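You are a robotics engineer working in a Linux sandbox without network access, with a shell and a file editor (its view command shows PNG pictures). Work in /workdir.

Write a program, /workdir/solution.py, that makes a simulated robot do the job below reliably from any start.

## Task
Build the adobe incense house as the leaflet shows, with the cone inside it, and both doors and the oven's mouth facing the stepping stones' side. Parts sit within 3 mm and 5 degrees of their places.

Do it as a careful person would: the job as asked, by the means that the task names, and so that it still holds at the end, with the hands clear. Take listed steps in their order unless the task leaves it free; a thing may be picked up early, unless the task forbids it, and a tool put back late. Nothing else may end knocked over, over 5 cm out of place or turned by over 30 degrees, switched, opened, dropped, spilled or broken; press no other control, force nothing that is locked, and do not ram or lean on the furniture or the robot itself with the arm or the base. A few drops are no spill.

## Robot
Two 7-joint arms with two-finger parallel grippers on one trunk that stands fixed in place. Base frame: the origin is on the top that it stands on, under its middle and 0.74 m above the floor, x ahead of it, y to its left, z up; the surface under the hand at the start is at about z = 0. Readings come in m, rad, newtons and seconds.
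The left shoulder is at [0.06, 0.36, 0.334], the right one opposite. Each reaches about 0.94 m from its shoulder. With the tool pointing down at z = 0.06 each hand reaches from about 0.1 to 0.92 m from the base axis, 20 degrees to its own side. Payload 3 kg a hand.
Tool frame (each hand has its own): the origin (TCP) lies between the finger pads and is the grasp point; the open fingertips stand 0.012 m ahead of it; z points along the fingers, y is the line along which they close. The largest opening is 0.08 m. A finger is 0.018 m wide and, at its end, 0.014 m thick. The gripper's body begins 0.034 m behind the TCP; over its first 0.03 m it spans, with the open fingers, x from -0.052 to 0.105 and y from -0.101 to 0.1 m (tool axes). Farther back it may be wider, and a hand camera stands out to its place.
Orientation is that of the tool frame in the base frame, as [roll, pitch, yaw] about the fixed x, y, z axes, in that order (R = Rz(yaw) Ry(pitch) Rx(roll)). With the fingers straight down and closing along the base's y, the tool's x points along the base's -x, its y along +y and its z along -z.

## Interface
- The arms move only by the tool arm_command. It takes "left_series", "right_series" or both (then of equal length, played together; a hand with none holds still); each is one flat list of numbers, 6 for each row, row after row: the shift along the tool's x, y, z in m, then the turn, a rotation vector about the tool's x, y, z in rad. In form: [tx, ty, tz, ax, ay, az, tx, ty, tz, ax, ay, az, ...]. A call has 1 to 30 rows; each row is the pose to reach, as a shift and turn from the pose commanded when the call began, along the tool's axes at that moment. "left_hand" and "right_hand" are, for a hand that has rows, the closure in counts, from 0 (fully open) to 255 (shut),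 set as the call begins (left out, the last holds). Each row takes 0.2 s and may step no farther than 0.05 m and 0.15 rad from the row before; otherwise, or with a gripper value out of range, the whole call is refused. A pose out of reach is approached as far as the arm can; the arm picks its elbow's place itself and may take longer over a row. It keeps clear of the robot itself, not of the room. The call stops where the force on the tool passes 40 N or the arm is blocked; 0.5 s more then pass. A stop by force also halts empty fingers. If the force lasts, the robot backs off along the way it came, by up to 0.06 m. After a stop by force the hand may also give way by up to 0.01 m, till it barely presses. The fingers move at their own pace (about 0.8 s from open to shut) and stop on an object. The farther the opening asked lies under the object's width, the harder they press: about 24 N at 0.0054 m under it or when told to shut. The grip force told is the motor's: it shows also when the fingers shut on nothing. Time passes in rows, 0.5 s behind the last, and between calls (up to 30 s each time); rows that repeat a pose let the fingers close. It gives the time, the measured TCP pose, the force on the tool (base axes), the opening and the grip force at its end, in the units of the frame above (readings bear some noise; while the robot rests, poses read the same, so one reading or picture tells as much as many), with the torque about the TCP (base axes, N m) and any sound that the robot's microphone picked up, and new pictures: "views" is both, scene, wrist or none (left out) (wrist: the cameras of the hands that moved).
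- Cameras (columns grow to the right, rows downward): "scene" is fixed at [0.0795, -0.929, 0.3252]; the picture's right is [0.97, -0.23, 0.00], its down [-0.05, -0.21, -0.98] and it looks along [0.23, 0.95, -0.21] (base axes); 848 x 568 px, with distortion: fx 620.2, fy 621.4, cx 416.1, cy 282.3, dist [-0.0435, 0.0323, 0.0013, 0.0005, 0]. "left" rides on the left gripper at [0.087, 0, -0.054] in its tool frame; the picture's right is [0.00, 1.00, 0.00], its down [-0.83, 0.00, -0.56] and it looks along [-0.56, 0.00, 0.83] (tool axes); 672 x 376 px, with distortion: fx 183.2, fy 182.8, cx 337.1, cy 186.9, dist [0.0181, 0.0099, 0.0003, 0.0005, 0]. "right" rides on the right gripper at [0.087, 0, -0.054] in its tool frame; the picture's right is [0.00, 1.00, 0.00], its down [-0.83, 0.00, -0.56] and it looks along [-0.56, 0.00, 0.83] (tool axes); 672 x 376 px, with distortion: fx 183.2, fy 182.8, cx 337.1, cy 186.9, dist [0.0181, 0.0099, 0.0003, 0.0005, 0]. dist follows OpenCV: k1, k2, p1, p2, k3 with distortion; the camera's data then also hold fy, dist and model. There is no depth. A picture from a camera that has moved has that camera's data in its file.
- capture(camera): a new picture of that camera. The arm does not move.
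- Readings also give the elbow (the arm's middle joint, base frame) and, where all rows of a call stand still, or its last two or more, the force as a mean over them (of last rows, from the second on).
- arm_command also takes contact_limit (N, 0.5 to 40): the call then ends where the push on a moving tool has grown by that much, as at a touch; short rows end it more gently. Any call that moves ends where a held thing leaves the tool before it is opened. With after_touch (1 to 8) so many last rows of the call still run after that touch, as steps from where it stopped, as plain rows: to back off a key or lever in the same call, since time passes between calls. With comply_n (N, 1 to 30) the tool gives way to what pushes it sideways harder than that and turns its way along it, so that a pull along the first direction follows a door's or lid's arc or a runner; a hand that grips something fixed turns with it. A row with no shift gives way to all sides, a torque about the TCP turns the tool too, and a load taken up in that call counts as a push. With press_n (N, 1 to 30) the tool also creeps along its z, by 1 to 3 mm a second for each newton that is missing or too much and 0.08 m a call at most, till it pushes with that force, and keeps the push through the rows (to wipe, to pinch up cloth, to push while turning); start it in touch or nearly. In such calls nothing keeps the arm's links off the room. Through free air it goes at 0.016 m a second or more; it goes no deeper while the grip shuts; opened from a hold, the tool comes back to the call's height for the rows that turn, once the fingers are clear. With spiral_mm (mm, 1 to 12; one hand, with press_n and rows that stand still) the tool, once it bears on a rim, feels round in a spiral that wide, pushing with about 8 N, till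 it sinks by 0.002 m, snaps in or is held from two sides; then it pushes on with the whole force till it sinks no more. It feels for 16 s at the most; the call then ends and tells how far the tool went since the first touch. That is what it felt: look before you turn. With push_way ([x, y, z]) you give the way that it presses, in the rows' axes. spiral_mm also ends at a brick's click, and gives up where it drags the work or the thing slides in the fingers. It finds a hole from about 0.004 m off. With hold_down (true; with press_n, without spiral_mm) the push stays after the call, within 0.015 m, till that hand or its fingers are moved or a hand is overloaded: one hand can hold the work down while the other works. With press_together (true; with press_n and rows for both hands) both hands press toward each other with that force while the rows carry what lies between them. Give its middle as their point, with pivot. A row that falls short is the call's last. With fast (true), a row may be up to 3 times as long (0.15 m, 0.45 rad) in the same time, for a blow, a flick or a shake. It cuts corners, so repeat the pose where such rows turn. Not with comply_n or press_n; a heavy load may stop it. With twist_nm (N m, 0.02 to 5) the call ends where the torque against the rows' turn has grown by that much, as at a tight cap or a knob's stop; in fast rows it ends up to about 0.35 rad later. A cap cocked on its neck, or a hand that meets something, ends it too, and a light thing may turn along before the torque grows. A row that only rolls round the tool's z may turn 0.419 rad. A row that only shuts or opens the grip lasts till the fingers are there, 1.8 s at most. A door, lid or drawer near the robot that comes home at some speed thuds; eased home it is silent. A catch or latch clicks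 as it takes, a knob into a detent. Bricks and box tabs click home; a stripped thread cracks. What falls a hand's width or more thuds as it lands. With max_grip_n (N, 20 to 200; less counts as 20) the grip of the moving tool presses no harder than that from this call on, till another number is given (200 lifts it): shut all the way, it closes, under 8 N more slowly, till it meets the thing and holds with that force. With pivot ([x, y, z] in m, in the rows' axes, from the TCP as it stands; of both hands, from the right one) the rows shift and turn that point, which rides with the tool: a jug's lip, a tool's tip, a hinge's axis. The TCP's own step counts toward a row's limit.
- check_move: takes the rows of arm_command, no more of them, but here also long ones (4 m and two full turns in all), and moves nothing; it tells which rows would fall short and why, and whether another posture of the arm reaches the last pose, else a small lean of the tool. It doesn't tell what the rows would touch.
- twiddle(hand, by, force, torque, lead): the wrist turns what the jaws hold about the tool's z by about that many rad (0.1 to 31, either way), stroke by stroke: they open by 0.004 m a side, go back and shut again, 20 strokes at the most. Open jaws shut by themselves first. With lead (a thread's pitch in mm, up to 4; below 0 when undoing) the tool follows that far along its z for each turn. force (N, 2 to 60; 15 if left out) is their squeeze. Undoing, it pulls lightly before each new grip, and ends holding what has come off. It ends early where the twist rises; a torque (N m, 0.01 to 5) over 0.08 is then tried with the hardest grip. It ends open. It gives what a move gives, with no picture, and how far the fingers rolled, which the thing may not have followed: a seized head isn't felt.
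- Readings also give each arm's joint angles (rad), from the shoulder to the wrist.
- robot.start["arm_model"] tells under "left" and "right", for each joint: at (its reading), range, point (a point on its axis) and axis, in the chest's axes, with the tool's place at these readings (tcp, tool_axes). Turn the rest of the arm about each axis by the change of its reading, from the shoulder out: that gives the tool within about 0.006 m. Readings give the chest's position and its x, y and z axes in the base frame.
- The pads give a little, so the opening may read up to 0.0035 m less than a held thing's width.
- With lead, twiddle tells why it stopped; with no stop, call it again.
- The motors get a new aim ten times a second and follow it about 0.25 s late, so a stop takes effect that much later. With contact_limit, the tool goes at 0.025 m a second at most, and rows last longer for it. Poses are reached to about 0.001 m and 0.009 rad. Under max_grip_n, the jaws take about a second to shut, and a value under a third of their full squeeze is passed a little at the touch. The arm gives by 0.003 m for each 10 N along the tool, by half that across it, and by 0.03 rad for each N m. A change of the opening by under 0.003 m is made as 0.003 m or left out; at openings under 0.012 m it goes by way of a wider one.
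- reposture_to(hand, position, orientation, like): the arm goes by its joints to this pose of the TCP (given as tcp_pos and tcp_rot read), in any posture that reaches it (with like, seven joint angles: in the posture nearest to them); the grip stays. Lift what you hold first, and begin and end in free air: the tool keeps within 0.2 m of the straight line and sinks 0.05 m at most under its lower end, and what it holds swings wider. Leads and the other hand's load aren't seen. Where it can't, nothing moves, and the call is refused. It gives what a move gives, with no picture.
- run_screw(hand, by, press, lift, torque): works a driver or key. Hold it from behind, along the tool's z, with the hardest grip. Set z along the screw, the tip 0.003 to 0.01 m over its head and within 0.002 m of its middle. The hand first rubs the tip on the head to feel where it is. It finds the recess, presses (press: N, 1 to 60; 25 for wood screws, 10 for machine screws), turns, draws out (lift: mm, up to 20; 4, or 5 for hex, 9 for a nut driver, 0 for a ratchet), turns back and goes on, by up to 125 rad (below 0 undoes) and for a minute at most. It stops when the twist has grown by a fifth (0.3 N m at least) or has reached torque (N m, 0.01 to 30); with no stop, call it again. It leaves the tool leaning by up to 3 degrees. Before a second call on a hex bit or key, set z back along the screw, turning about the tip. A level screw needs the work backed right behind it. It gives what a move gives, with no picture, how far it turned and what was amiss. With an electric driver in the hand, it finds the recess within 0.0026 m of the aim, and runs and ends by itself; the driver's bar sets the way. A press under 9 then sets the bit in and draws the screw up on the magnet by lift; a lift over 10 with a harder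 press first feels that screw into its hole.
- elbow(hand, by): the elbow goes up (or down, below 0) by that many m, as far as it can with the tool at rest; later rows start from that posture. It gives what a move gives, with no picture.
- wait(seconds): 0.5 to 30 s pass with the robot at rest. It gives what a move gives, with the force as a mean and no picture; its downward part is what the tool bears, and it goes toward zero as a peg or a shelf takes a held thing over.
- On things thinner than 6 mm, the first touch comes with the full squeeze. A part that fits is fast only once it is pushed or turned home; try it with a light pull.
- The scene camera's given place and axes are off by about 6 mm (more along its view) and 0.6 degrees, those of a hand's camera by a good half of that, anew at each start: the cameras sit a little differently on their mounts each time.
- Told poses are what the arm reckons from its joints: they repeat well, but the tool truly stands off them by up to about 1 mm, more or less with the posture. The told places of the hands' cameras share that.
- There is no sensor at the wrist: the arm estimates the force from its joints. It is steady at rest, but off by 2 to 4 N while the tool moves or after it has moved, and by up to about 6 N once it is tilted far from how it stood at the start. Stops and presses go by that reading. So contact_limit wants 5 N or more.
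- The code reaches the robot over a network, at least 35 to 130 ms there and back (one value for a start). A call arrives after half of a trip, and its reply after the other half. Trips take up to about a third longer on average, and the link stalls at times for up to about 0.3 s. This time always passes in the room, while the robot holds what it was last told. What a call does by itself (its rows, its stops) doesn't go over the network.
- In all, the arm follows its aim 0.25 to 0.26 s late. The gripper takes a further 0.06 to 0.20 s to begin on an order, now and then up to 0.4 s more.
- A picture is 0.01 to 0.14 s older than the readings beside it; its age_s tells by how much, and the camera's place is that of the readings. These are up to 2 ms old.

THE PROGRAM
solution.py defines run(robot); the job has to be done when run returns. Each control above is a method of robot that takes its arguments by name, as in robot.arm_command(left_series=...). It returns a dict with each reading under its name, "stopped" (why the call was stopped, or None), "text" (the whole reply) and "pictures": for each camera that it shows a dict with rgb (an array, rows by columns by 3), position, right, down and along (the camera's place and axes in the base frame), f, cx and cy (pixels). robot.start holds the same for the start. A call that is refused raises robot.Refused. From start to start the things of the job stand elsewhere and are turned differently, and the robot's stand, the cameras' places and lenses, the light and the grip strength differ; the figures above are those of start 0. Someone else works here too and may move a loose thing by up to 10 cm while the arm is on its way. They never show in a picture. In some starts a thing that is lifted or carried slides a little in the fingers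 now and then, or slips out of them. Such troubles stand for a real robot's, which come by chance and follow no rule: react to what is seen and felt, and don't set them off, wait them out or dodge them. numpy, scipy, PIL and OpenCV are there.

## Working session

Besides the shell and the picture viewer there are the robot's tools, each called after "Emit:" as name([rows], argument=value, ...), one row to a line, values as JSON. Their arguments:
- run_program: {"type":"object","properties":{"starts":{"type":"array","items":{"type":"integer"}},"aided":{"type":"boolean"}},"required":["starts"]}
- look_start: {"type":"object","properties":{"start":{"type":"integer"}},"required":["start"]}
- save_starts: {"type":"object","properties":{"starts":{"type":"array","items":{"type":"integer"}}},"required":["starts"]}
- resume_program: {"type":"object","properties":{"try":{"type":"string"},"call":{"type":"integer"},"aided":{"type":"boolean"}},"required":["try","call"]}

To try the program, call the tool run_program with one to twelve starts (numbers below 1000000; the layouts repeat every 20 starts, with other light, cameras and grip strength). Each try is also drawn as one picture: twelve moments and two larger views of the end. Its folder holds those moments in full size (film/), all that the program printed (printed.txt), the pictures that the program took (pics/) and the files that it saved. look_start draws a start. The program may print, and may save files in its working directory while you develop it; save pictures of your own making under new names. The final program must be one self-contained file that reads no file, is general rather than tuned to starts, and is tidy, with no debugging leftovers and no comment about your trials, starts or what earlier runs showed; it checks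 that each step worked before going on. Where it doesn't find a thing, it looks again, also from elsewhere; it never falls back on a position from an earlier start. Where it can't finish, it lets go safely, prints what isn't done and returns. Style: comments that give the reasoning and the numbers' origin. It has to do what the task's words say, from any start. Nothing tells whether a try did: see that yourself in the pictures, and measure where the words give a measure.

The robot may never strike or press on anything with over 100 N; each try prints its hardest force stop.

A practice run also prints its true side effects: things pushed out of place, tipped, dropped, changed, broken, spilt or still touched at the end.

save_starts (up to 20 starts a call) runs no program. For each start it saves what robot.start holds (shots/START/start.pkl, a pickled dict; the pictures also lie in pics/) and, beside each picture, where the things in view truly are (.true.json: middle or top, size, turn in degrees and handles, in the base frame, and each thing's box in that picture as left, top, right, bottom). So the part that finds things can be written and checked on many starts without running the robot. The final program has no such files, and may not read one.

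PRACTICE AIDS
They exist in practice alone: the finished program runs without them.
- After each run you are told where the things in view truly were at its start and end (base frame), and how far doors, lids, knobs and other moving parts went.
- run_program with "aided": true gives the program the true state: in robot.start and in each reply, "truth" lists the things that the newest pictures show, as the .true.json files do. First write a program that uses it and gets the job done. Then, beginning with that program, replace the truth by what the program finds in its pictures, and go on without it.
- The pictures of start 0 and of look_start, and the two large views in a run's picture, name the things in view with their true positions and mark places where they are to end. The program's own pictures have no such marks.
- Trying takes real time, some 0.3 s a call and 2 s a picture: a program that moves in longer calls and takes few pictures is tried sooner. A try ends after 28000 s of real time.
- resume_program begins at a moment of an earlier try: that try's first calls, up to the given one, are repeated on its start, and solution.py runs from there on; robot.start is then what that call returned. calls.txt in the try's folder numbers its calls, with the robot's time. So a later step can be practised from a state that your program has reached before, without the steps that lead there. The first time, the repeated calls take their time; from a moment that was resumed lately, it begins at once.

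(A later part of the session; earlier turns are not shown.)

Emit:
run_program(starts=[0,1], aided=true)

```text
start 0: the program ran to its end; ended at 80 s after 325 calls; force stops 0; side effects: none; picture: runs/011_start0/film.png
truly, at the start (base frame, m): clay yard plinth middle [0.269, -0.019, 0.007], turned -92.0 degrees; door wall middle [0.305, 0.186, 0.042], turned -81.0 degrees; plain wall middle [0.348, 0.193, 0.042], turned -81.0 degrees; short wall middle [0.385, 0.236, 0.042], turned -81.0 degrees; short wall middle [0.397, 0.165, 0.042], turned -81.0 degrees; roof beam middle [0.235, -0.244, 0.019], turned 3.0 degrees; roof beam middle [0.237, -0.282, 0.019], turned 3.0 degrees; roof beam middle [0.239, -0.32, 0.019], turned 3.0 degrees; flat roof middle [0.502, -0.318, 0.011], turned -152.0 degrees; upper room middle [0.136, -0.136, 0.016], turned 35.0 degrees; incense holder middle [0.186, 0.329, 0.008], turned -169.0 degrees; incense cone middle [0.479, 0.198, 0.016], turned 120.0 degrees; dome oven middle [0.392, -0.131, 0.02], turned -114.0 degrees; clay cactus middle [0.411, 0.053, 0.034], turned 150.0 degrees; extruder barrel middle [0.385, -0.42, 0.05], turned -90.0 degrees; adobe house leaflet middle [0.581, -0.042, 0.133], turned -87.0 degrees
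truly, at the end (base frame, m): clay yard plinth middle [0.269, -0.019, 0.007], turned -92.0 degrees; door wall middle [0.305, 0.186, 0.042], turned -81.0 degrees; plain wall middle [0.348, 0.193, 0.042], turned -81.0 degrees; short wall middle [0.385, 0.236, 0.042], turned -81.0 degrees; short wall middle [0.397, 0.165, 0.042], turned -81.0 degrees; roof beam middle [0.235, -0.244, 0.019], turned 3.0 degrees; roof beam middle [0.237, -0.282, 0.019], turned 3.0 degrees; roof beam middle [0.239, -0.32, 0.019], turned 3.0 degrees; flat roof middle [0.502, -0.318, 0.011], turned -152.0 degrees; upper room middle [0.136, -0.136, 0.016], turned 35.0 degrees; chimney pot middle [0.131, 0.103, 0.013], turned 37.0 degrees; incense holder middle [0.186, 0.329, 0.008], turned -169.0 degrees; incense cone middle [0.479, 0.198, 0.016], turned 120.0 degrees; dome oven middle [0.392, -0.131, 0.02], turned -114.0 degrees; clay cactus middle [0.411, 0.053, 0.034], turned 150.0 degrees; slotted drying block middle [0.348, 0.193, 0.008], turned -81.0 degrees
005, 2.101, 0.0, 1.133, -0.257]
checks 264 514.4449915885925
1 0 0 [0.0 -0.1 -0.0 -0.1 -0.0 0.1] 37.3
1 0 0 [0.0 -0.1 -0.0 -0.1 -0.0 0.1] 38.1
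1 0.3 0.3 [0.0 -0.1 -0.0 -0.1 -0.0 0.1] 38.8
1 0.3 0.6 [0.0 -0.1 -0.0 -0.1 -0.0 0.1] 39.6
1 0.3 0.9 [0.0 -0.1 -0.0 -0.1 -0.0 0.1] 40.4
1 0.3 1.2 [-0.2 0.7 0.5 -0.1 -0.1 0.1] 41.2
1 0.3 1.5 [-0.1 0.6 0.6 -0.1 -0.0 0.1] 41.9
1 0.3 1.8 [-0.1 1.9 0.8 -0.1 -0.1 0.1] 42.7
1 0 1.8 [-0.0 1.8 0.8 -0.1 -0.0 0.1] 43.5
1 -0.3 1.5 [-0.4 0.9 0.7 -0.1 -0.0 0.1] 44.2
1 -0.3 1.2 [-0.3 1.0 0.7 -0.1 -0.0 0.1] 45.0
1 -0.3 0.9 [-0.3 1.0 0.7 -0.1 -0.0 0.1] 45.8
1 -0.3 0.6 [-0.3 1.0 0.7 -0.1 -0.0 0.1] 46.5
1 -0.3 0.3 [-0.5 -0.3 0.9 -0.1 -0.0 0.1] 47.3
1 -0.3 -0.0 [-0.5 -0.2 0.9 -0.1 -0.0 0.1] 48.1
1 0 -0.0 [-0.5 -0.2 0.8 -0.1 -0.0 0.1] 48.8
1 1 1.0 [-0.3 0.8 0.9 -0.1 -0.1 0.1] 49.6
1 1 2.0 [0.0 1.7 0.8 -0.1 -0.1 0.1] 50.4
1 1 3.0 [-0.6 3.4 0.8 -0.1 -0.0 0.1] 51.1
1 0 3.0 [-0.5 3.3 0.7 -0.1 -0.0 0.1] 51.9
1 -1 2.0 [-0.8 2.1 0.9 -0.1 -0.0 0.1] 52.6
1 -1 1.0 [-0.1 0.6 1.2 -0.1 -0.0 0.1] 53.4
1 -1 0.0 [-0.4 -0.2 1.2 -0.1 -0.0 0.1] 54.2
1 0 0.0 [-0.4 -0.1 1.2 -0.1 -0.0 0.1] 55.0
1 5 5.0 [0.1 4.9 0.7 -0.1 -0.0 0.1] 55.8
1 0 5.0 [-0.0 4.9 0.8 -0.1 -0.0 0.1] 56.6
1 -5 0.0 [-0.6 -0.1 1.1 -0.1 -0.0 0.1] 57.3
1 0 0.0 [-0.6 0.2 1.0 -0.1 -0.0 0.1] 58.1
2 0 0 [-0.0 0.0 0.0 0.0 0.0 -0.0] 58.9
2 0 0 [-0.0 0.0 0.0 0.0 0.0 -0.0] 59.6
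2 0.3 0.3 [-0.0 0.0 0.0 0.0 0.0 -0.0] 60.4
2 0.3 0.6 [-0.0 0.0 0.0 0.0 0.0 -0.0] 61.2
2 0.3 0.9 [-0.0 0.0 0.0 0.0 0.0 -0.0] 61.9
2 0.3 1.2 [0.1 -0.1 1.1 0.0 0.0 -0.0] 62.7
2 0.3 1.5 [0.1 -0.1 1.0 0.0 0.0 -0.0] 63.5
2 0.3 1.8 [0.1 -0.1 1.0 0.0 0.0 -0.0] 64.2
2 0 1.8 [0.1 -0.1 1.0 0.0 0.0 -0.0] 65.0
2 -0.3 1.5 [0.1 -0.1 1.0 0.0 0.0 -0.0] 65.9
2 -0.3 1.2 [0.1 -0.1 1.0 0.0 0.0 -0.0] 66.6
2 -0.3 0.9 [0.1 -0.1 1.0 0.0 0.0 -0.0] 67.4
2 -0.3 0.6 [-0.0 0.0 0.0 0.0 -0.1 -0.0] 68.2
2 -0.3 0.3 [0.0 -0.0 0.1 0.0 0.0 -0.0] 69.0
2 -0.3 -0.0 [0.0 -0.0 0.1 0.0 0.0 -0.0] 69.8
2 0 -0.0 [0.0 -0.0 0.1 0.0 0.0 -0.0] 70.5
2 1 1.0 [0.0 -0.0 0.1 0.0 0.0 -0.0] 71.3
2 1 2.0 [0.1 0.1 1.1 0.0 0.0 -0.0] 72.0
2 1 3.0 [0.1 0.0 2.1 0.0 0.0 -0.0] 72.8
2 0 3.0 [0.1 0.0 2.1 0.0 0.0 -0.0] 73.6
2 -1 2.0 [0.2 0.1 2.1 0.0 0.0 -0.0] 74.3
2 -1 1.0 [0.2 0.2 0.7 0.0 0.0 -0.0] 75.1
2 -1 0.0 [0.4 0.0 -0.4 -0.0 -0.1 -0.1] 75.9
2 0 0.0 [0.4 0.0 -0.4 0.1 -0.0 -0.0] 76.7
2 5 5.0 [0.2 0.3 4.2 0.1 -0.1 -0.0] 77.4
2 0 5.0 [0.3 0.3 4.2 0.1 -0.1 -0.0] 78.2
2 -5 0.0 [0.5 -0.1 -0.5 0.1 -0.1 -0.1] 79.0
2 0 0.0 [0.5 -0.1 -0.4 0.1 -0.1 -0.0] 79.7
small 75.74597883224487
real 611 cpu 3

start 1: the program ran to its end; ended at 95 s after 280 calls; force stops 0; side effects: none; picture: runs/011_start1/film.png
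truly, at the start (base frame, m): clay yard plinth middle [0.277, 0.029, 0.007], turned 31.0 degrees; door wall middle [0.361, 0.235, 0.042], turned -90.0 degrees; plain wall middle [0.405, 0.235, 0.042], turned -90.0 degrees; short wall middle [0.449, 0.271, 0.042], turned -90.0 degrees; short wall middle [0.449, 0.199, 0.042], turned -90.0 degrees; roof beam middle [0.174, -0.15, 0.019], turned 30.0 degrees; roof beam middle [0.193, -0.182, 0.019], turned 30.0 degrees; roof beam middle [0.212, -0.215, 0.019], turned 30.0 degrees; flat roof middle [0.515, -0.305, 0.011], turned -92.0 degrees; upper room middle [0.417, 0.375, 0.016], turned 34.0 degrees; chimney pot middle [0.371, -0.157, 0.013], turned 161.0 degrees; incense holder middle [0.244, 0.258, 0.008], turned -85.0 degrees; incense cone middle [0.256, 0.187, 0.016], turned -19.0 degrees; dome oven middle [0.445, -0.168, 0.02], turned -54.0 degrees; clay cactus middle [0.312, -0.208, 0.034], turned 108.0 degrees; adobe house leaflet middle [0.639, 0.032, 0.133], turned -91.0 degrees
truly, at the end (base frame, m): clay yard plinth middle [0.277, 0.029, 0.007], turned 31.0 degrees; door wall middle [0.361, 0.235, 0.042], turned -90.0 degrees; plain wall middle [0.405, 0.235, 0.042], turned -90.0 degrees; short wall middle [0.449, 0.271, 0.042], turned -90.0 degrees; short wall middle [0.449, 0.199, 0.042], turned -90.0 degrees; roof beam middle [0.174, -0.15, 0.019], turned 30.0 degrees; roof beam middle [0.193, -0.182, 0.019], turned 30.0 degrees; roof beam middle [0.212, -0.215, 0.019], turned 30.0 degrees; upper room middle [0.417, 0.375, 0.016], turned 34.0 degrees; chimney pot middle [0.371, -0.157, 0.013], turned 161.0 degrees; incense holder middle [0.244, 0.258, 0.008], turned -85.0 degrees; incense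 cone middle [0.256, 0.187, 0.016], turned -19.0 degrees; dome oven middle [0.445, -0.168, 0.02], turned -54.0 degrees; clay cactus middle [0.312, -0.208, 0.034], turned 108.0 degrees; ribbed drying board middle [0.193, -0.182, 0.007], turned -60.0 degrees; slotted drying block middle [0.405, 0.235, 0.008], turned -90.0 degrees
94, 0.009, 2.107, -0.003, 1.126, -0.257]
checks 219 524.1852078437805
1 0 0 [0.0 -0.1 -0.1 0.0 -0.0 0.1] 49.4
1 0 0 [0.0 -0.1 -0.1 0.0 -0.0 0.1] 50.3
1 0.3 0.3 [0.0 -0.1 -0.1 0.0 -0.0 0.1] 51.1
1 0.3 0.6 [-0.9 0.3 -0.1 0.0 -0.0 0.1] 51.9
1 0.3 0.9 [-0.9 0.3 -0.1 0.0 -0.0 0.1] 52.8
1 0.3 1.2 [-0.1 1.3 0.1 0.0 -0.0 0.1] 53.6
1 0.3 1.5 [-0.1 1.3 0.1 0.0 -0.0 0.1] 54.4
1 0.3 1.8 [-0.1 1.3 0.1 0.0 -0.0 0.1] 55.2
1 0 1.8 [-0.1 1.3 0.1 0.0 -0.0 0.1] 56.0
1 -0.3 1.5 [-0.1 1.3 0.1 0.0 -0.0 0.1] 56.9
1 -0.3 1.2 [-0.1 1.3 0.1 0.0 -0.0 0.1] 57.7
1 -0.3 0.9 [-0.1 1.3 0.1 0.0 -0.0 0.1] 58.5
1 -0.3 0.6 [-0.8 0.2 0.0 0.0 -0.0 0.1] 59.3
1 -0.3 0.3 [-0.8 0.3 0.0 0.0 -0.0 0.1] 60.1
1 -0.3 -0.0 [0.1 -0.3 0.1 0.0 -0.0 0.1] 61.0
1 0 -0.0 [0.1 -0.3 -0.0 0.0 -0.0 0.1] 61.8
1 1 1.0 [-0.8 0.5 -0.1 0.0 -0.0 0.1] 62.6
1 1 2.0 [-0.2 1.2 0.2 0.0 -0.0 0.1] 63.4
1 1 3.0 [-0.6 2.5 0.1 0.0 -0.0 0.1] 64.2
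1 0 3.0 [-0.6 2.4 0.1 0.0 -0.0 0.1] 65.1
1 -1 2.0 [0.4 2.3 0.4 0.0 -0.0 0.1] 65.9
1 -1 1.0 [-0.3 1.2 0.3 0.0 -0.0 0.1] 66.7
1 -1 0.0 [-0.6 0.3 0.3 0.0 -0.0 0.1] 67.5
1 0 0.0 [-0.6 0.3 0.3 0.0 -0.0 0.1] 68.4
1 5 5.0 [0.1 5.0 0.4 0.1 -0.0 0.1] 69.2
1 0 5.0 [0.1 4.9 0.4 0.0 -0.0 0.1] 70.0
1 -5 0.0 [-0.5 -0.2 0.5 0.0 -0.0 0.1] 70.8
1 0 0.0 [-0.4 -0.1 0.5 0.0 -0.0 0.1] 71.6
2 0 0 [-0.0 0.0 0.0 -0.0 -0.0 0.0] 72.5
2 0 0 [-0.0 0.0 0.0 -0.0 -0.0 0.0] 73.3
2 0.3 0.3 [-0.0 0.0 0.0 -0.0 -0.0 0.0] 74.1
2 0.3 0.6 [-0.0 0.0 0.0 -0.0 -0.0 0.0] 74.9
2 0.3 0.9 [-0.2 0.1 1.3 -0.0 -0.0 0.0] 75.8
2 0.3 1.2 [-0.2 0.1 1.2 -0.0 -0.0 0.0] 76.6
2 0.3 1.5 [-0.2 0.1 1.2 -0.0 -0.0 0.0] 77.4
2 0.3 1.8 [-0.2 0.1 1.2 -0.0 -0.0 0.0] 78.2
2 0 1.8 [-0.2 0.1 1.2 -0.0 -0.0 0.0] 79.1
2 -0.3 1.5 [-0.2 0.1 1.2 -0.0 -0.0 0.0] 79.9
2 -0.3 1.2 [-0.2 0.1 1.2 -0.0 -0.0 0.0] 80.7
2 -0.3 0.9 [-0.2 0.1 1.2 -0.0 -0.0 0.0] 81.5
2 -0.3 0.6 [0.1 0.1 0.4 -0.0 -0.0 0.0] 82.3
2 -0.3 0.3 [0.2 -0.1 0.6 -0.0 -0.0 0.0] 83.2
2 -0.3 -0.0 [0.1 -0.1 -0.5 -0.0 -0.0 0.0] 84.0
2 0 -0.0 [0.1 -0.1 -0.4 -0.0 -0.0 0.0] 84.8
2 1 1.0 [0.2 0.1 0.8 -0.0 -0.0 0.0] 85.6
2 1 2.0 [0.1 0.2 1.9 -0.0 -0.0 0.0] 86.5
2 1 3.0 [0.3 0.1 2.7 -0.0 -0.0 0.0] 87.3
2 0 3.0 [0.3 0.1 2.7 -0.0 -0.0 0.0] 88.1
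2 -1 2.0 [0.1 0.2 1.7 -0.0 -0.0 0.0] 88.9
2 -1 1.0 [0.2 0.1 0.6 -0.0 -0.0 0.0] 89.7
2 -1 0.0 [-0.1 0.1 -0.2 -0.0 -0.0 0.0] 90.5
2 0 0.0 [-0.1 0.1 -0.2 -0.0 -0.0 0.0] 91.3
2 5 5.0 [-0.1 0.3 5.1 -0.0 -0.0 0.0] 92.2
2 0 5.0 [-0.0 0.3 5.1 -0.0 -0.0 0.0] 93.0
2 -5 0.0 [-0.1 0.1 -0.1 -0.0 -0.0 0.0] 93.8
2 0 0.0 [-0.1 0.1 0.0 -0.0 -0.0 0.0] 94.6
small 80.1098313331604
real 625 cpu 3
```

```bash
cd /workdir; grep -h -E "checks|small|real|posture" runs/011*/printed.txt; sed -n 4,64p runs/011_start0/printed.txt | paste - - | cut -c1-150
```

```text
     posture right [-0.716, -0.094, -0.04, 2.105, -0.009, 1.129, -0.248]
     posture left [-0.764, -0.091, 0.005, 2.101, 0.0, 1.133, -0.257]
checks 264 514.4449915885925
small 75.74597883224487
real 611 cpu 3
     posture left [-0.756, -0.093, -0.002, 2.105, -0.002, 1.127, -0.257]
     posture right [-0.766, -0.094, 0.009, 2.107, -0.003, 1.126, -0.257]
checks 219 524.1852078437805
small 80.1098313331604
real 625 cpu 3
1 0 0 [0.0 -0.1 -0.0 -0.1 -0.0 0.1] 37.3	1 0 0 [0.0 -0.1 -0.0 -0.1 -0.0 0.1] 38.1
1 0.3 0.3 [0.0 -0.1 -0.0 -0.1 -0.0 0.1] 38.8	1 0.3 0.6 [0.0 -0.1 -0.0 -0.1 -0.0 0.1] 39.6
1 0.3 0.9 [0.0 -0.1 -0.0 -0.1 -0.0 0.1] 40.4	1 0.3 1.2 [-0.2 0.7 0.5 -0.1 -0.1 0.1] 41.2
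1 0.3 1.5 [-0.1 0.6 0.6 -0.1 -0.0 0.1] 41.9	1 0.3 1.8 [-0.1 1.9 0.8 -0.1 -0.1 0.1] 42.7
1 0 1.8 [-0.0 1.8 0.8 -0.1 -0.0 0.1] 43.5	1 -0.3 1.5 [-0.4 0.9 0.7 -0.1 -0.0 0.1] 44.2
1 -0.3 1.2 [-0.3 1.0 0.7 -0.1 -0.0 0.1] 45.0	1 -0.3 0.9 [-0.3 1.0 0.7 -0.1 -0.0 0.1] 45.8
1 -0.3 0.6 [-0.3 1.0 0.7 -0.1 -0.0 0.1] 46.5	1 -0.3 0.3 [-0.5 -0.3 0.9 -0.1 -0.0 0.1] 47.3
1 -0.3 -0.0 [-0.5 -0.2 0.9 -0.1 -0.0 0.1] 48.1	1 0 -0.0 [-0.5 -0.2 0.8 -0.1 -0.0 0.1] 48.8
1 1 1.0 [-0.3 0.8 0.9 -0.1 -0.1 0.1] 49.6	1 1 2.0 [0.0 1.7 0.8 -0.1 -0.1 0.1] 50.4
1 1 3.0 [-0.6 3.4 0.8 -0.1 -0.0 0.1] 51.1	1 0 3.0 [-0.5 3.3 0.7 -0.1 -0.0 0.1] 51.9
1 -1 2.0 [-0.8 2.1 0.9 -0.1 -0.0 0.1] 52.6	1 -1 1.0 [-0.1 0.6 1.2 -0.1 -0.0 0.1] 53.4
1 -1 0.0 [-0.4 -0.2 1.2 -0.1 -0.0 0.1] 54.2	1 0 0.0 [-0.4 -0.1 1.2 -0.1 -0.0 0.1] 55.0
1 5 5.0 [0.1 4.9 0.7 -0.1 -0.0 0.1] 55.8	1 0 5.0 [-0.0 4.9 0.8 -0.1 -0.0 0.1] 56.6
1 -5 0.0 [-0.6 -0.1 1.1 -0.1 -0.0 0.1] 57.3	1 0 0.0 [-0.6 0.2 1.0 -0.1 -0.0 0.1] 58.1
2 0 0 [-0.0 0.0 0.0 0.0 0.0 -0.0] 58.9	2 0 0 [-0.0 0.0 0.0 0.0 0.0 -0.0] 59.6
2 0.3 0.3 [-0.0 0.0 0.0 0.0 0.0 -0.0] 60.4	2 0.3 0.6 [-0.0 0.0 0.0 0.0 0.0 -0.0] 61.2
2 0.3 0.9 [-0.0 0.0 0.0 0.0 0.0 -0.0] 61.9	2 0.3 1.2 [0.1 -0.1 1.1 0.0 0.0 -0.0] 62.7
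2 0.3 1.5 [0.1 -0.1 1.0 0.0 0.0 -0.0] 63.5	2 0.3 1.8 [0.1 -0.1 1.0 0.0 0.0 -0.0] 64.2
2 0 1.8 [0.1 -0.1 1.0 0.0 0.0 -0.0] 65.0	2 -0.3 1.5 [0.1 -0.1 1.0 0.0 0.0 -0.0] 65.9
2 -0.3 1.2 [0.1 -0.1 1.0 0.0 0.0 -0.0] 66.6	2 -0.3 0.9 [0.1 -0.1 1.0 0.0 0.0 -0.0] 67.4
2 -0.3 0.6 [-0.0 0.0 0.0 0.0 -0.1 -0.0] 68.2	2 -0.3 0.3 [0.0 -0.0 0.1 0.0 0.0 -0.0] 69.0
2 -0.3 -0.0 [0.0 -0.0 0.1 0.0 0.0 -0.0] 69.8	2 0 -0.0 [0.0 -0.0 0.1 0.0 0.0 -0.0] 70.5
2 1 1.0 [0.0 -0.0 0.1 0.0 0.0 -0.0] 71.3	2 1 2.0 [0.1 0.1 1.1 0.0 0.0 -0.0] 72.0
2 1 3.0 [0.1 0.0 2.1 0.0 0.0 -0.0] 72.8	2 0 3.0 [0.1 0.0 2.1 0.0 0.0 -0.0] 73.6
2 -1 2.0 [0.2 0.1 2.1 0.0 0.0 -0.0] 74.3	2 -1 1.0 [0.2 0.2 0.7 0.0 0.0 -0.0] 75.1
2 -1 0.0 [0.4 0.0 -0.4 -0.0 -0.1 -0.1] 75.9	2 0 0.0 [0.4 0.0 -0.4 0.1 -0.0 -0.0] 76.7
2 5 5.0 [0.2 0.3 4.2 0.1 -0.1 -0.0] 77.4	2 0 5.0 [0.3 0.3 4.2 0.1 -0.1 -0.0] 78.2
2 -5 0.0 [0.5 -0.1 -0.5 0.1 -0.1 -0.1] 79.0	2 0 0.0 [0.5 -0.1 -0.4 0.1 -0.1 -0.0] 79.7
small 75.74597883224487	real 611 cpu 3
```

```bash
cd /workdir && ls && wc -l src/*.py dev/*.py && cat build.py && cat src/a_head.py src/b_solids.py
```

```text
build.py
dev
pics
runs
shots
solution.py
src
start0
tr.py
    52 src/a_head.py
   127 src/b_solids.py
   124 src/c_shapes.py
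   281 src/d_view.py
   185 src/e_find.py
   163 src/f_arm.py
   194 src/g_plan.py
   179 src/h_world.py
   332 src/i_job.py
    19 dev/col.py
    11 dev/col2.py
    74 dev/dl.py
    22 dev/e1.py
    11 dev/e2.py
    34 dev/e3.py
    20 dev/e4.py
    76 dev/e5.py
    36 dev/hook.py
     9 dev/mkcache.py
    65 dev/pshapes.py
    15 dev/rl.py
    45 dev/sfit.py
    26 dev/t1.py
    24 dev/t10.py
     7 dev/t11.py
    21 dev/t12.py
    10 dev/t13.py
    11 dev/t14.py
    11 dev/t15.py
    15 dev/t16.py
    21 dev/t17.py
     3 dev/t18.py
    13 dev/t2.py
     7 dev/t3.py
    11 dev/t4.py
     4 dev/t5.py
    11 dev/t6.py
    35 dev/t7.py
    14 dev/t8.py
     7 dev/t9.py
    20 dev/vlib.py
    30 dev/x1.py
    26 dev/xarm.py
    33 dev/xlib.py
    49 dev/xlib2.py
  2483 total
import glob,sys
src=''.join(open(f).read() for f in sorted(glob.glob('/workdir/src/*.py')))
if 'final' in sys.argv:
    src=''.join(l for l in src.splitlines(True) if not l.rstrip().endswith('# DEV'))
else:
    src+=open('/workdir/dev/hook.py').read()
    for f in sys.argv[1:]: src+=open(f).read()
compile(src,'solution.py','exec'); open('/workdir/solution.py','w').write(src); print(len(src.splitlines()),'lines')
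import itertools

import cv2
import numpy as np
from scipy import fft, ndimage
from scipy.spatial import ConvexHull
from scipy.spatial.transform import Rotation

MM = 0.001
DEG = np.pi / 180
SIDE = {"left": 1, "right": -1}


# ----------------------------------------------------------------------------
# Poses (4 x 4 matrices, metres)
# ----------------------------------------------------------------------------

def pose(shift=(0, 0, 0), turn=(0, 0, 0)):
    matrix = np.eye(4)
    matrix[:3, :3] = Rotation.from_rotvec(np.array(turn, float)).as_matrix()
    matrix[:3, 3] = shift
    return matrix


def flat_pose(x, y, yaw=0.0, z=0.0):
    return pose((x, y, z), (0, 0, yaw))


def inverse(matrix):
    return np.linalg.inv(matrix)


def apply(matrix, points):
    return np.asarray(points) @ matrix[:3, :3].T + matrix[:3, 3]


def yaw_of(matrix):
    return np.arctan2(matrix[1, 0] - matrix[0, 1], matrix[0, 0] + matrix[1, 1])


def tilt_of(matrix):
    return np.arccos(np.clip(matrix[2, 2], -1, 1))


def wrap(angle, period=2 * np.pi):
    return (angle + period / 2) % period - period / 2


def unit(vectors):
    return vectors / (np.linalg.norm(vectors, axis=-1, keepdims=True) + 1e-12)


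# ----------------------------------------------------------------------------
# Solids. Every shape is a union of convex pieces, which makes outlines, sight
# lines and clearances simple plane tests.
# ----------------------------------------------------------------------------

class Piece:
    """The convex hull of some points (given in mm), in one colour."""

    def __init__(self, points, colour):
        self.points = np.asarray(points, float) * MM
        self.colour = colour
        hull = ConvexHull(self.points)
        self.faces = hull.equations
        self.planes = np.unique(hull.equations.round(6), axis=0)
        face, corner = np.nonzero(hull.neighbors > np.arange(len(hull.neighbors))[:, None])
        self.edge_faces = np.c_[face, hull.neighbors[face, corner]]
        self.edge_ends = np.c_[hull.simplices[face, (corner + 1) % 3],
                               hull.simplices[face, (corner + 2) % 3]]
        self.centre = self.points.mean(0)
        self.radius = np.linalg.norm(self.points - self.centre, axis=1).max()

    def hit(self, eye, rays):
        """Distance along each unit ray to the piece, inf for a miss."""
        depth = np.full(len(rays), np.inf)
        to_centre = self.centre - eye
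        near = to_centre @ to_centre - (rays @ to_centre) ** 2 < self.radius ** 2
        if near.any():
            slope = rays[near] @ self.planes[:, :3].T
            slope[slope == 0] = 1e-12
            reach = -(self.planes[:, :3] @ eye + self.planes[:, 3]) / slope
            enter = np.where(slope < 0, reach, 0).max(1)
            leave = np.where(slope > 0, reach, np.inf).min(1)
            depth[near] = np.where(enter < leave, enter, np.inf)
        return depth

    def outline(self, eye):
        """Edges between faces that look toward the eye and faces that look away."""
        lit = self.faces[:, :3] @ eye + self.faces[:, 3] > 0
        ends = self.edge_ends[lit[self.edge_faces[:, 0]] != lit[self.edge_faces[:, 1]]]
        start, end = self.points[ends[:, 0]], self.points[ends[:, 1]]
        outward = unit(np.cross(end - start, start - eye))
        return start, end, outward * np.sign((outward * (start - self.centre)).sum(1))[:, None]


class Mark:
    """The rim of a hole or a patch: a line (mm) on a surface of the given colour.

    Seen from outside, the hole or patch lies to the left of the line."""

    def __init__(self, line, facing, colour):
        line = np.asarray(line, float) * MM
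        self.start, self.end, self.colour = line[:-1], line[1:], colour
        self.facing = np.broadcast_to(facing, line.shape)[:-1]

    def outline(self, eye):
        # Under 12 degrees a rim is too foreshortened to be measured.
        seen = (unit(eye - self.start) * self.facing).sum(1) > 0.2
        start, end = self.start[seen], self.end[seen]
        return start, end, unit(np.cross(self.facing[seen], end - start))


def block(xs, ys, zs, colour, rounding=0.0):
    low, high = np.array([xs, ys, zs], float).T
    ball = unit(np.array([d for d in itertools.product((0, 1), repeat=3) if any(d)], float))
    points = []
    for signs in itertools.product((-1, 1), repeat=3):
        corner = (low + high) / 2 + np.array(signs) * ((high - low) / 2 - rounding)
        points.append(corner + ball * signs * rounding)
    return Piece(np.vstack(points), colour)


def circle(x, y, z, radius, sides=32):
    angles = np.linspace(0, 2 * np.pi, sides + 1)
    return np.c_[x + radius * np.cos(angles), y + radius * np.sin(angles), np.full(sides + 1, z)]


def rectangle(x, y, z, length, width):
    corners = [(-1, -1), (1, -1), (1, 1), (-1, 1), (-1, -1)]
    return np.array([(x + a * length / 2, y + b * width / 2, z) for a, b in corners])


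def turned(profile, colour, x=0.0, y=0.0, sides=32):
    """A body of revolution from (radius, height) pairs."""
    return Piece(np.vstack([circle(x, y, z, r, sides) for r, z in profile]), colour)


class Shape:
    def __init__(self, pieces, marks=()):
        self.pieces, self.marks = list(pieces), list(marks)
        self.points = np.vstack([piece.points for piece in self.pieces])
        self.low, self.high = self.points.min(0), self.points.max(0)
        self.centre = (self.low + self.high) / 2
        self.radius = np.linalg.norm(self.points - self.centre, axis=1).max()


class Thing:
    """A shape at a pose in the base frame."""

    def __init__(self, name, shape, at):
        self.name, self.shape, self.at = name, shape, at

    @property
    def centre(self):
        return apply(self.at, self.shape.centre)

    def moved(self, at):
        return Thing(self.name, self.shape, at)


def cast(things, eye, rays):
    """For each ray the distance to the first thing, that thing's index and its colour there."""
    depth = np.full(len(rays), np.inf)
    index = np.full(len(rays), -1)
    colour = np.full(len(rays), "", object)
    for number, thing in enumerate(things):
        to_centre = thing.centre - eye
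        near = np.nonzero(to_centre @ to_centre - (rays @ to_centre) ** 2 < thing.shape.radius ** 2)[0]
        if not len(near):
            continue
        own_eye, own_rays = apply(inverse(thing.at), eye), rays[near] @ thing.at[:3, :3]
        for piece in thing.shape.pieces:
            reach = piece.hit(own_eye, own_rays)
            first = reach < depth[near]
            depth[near[first]], index[near[first]], colour[near[first]] = reach[first], number, piece.colour
    return depth, index, colour
```

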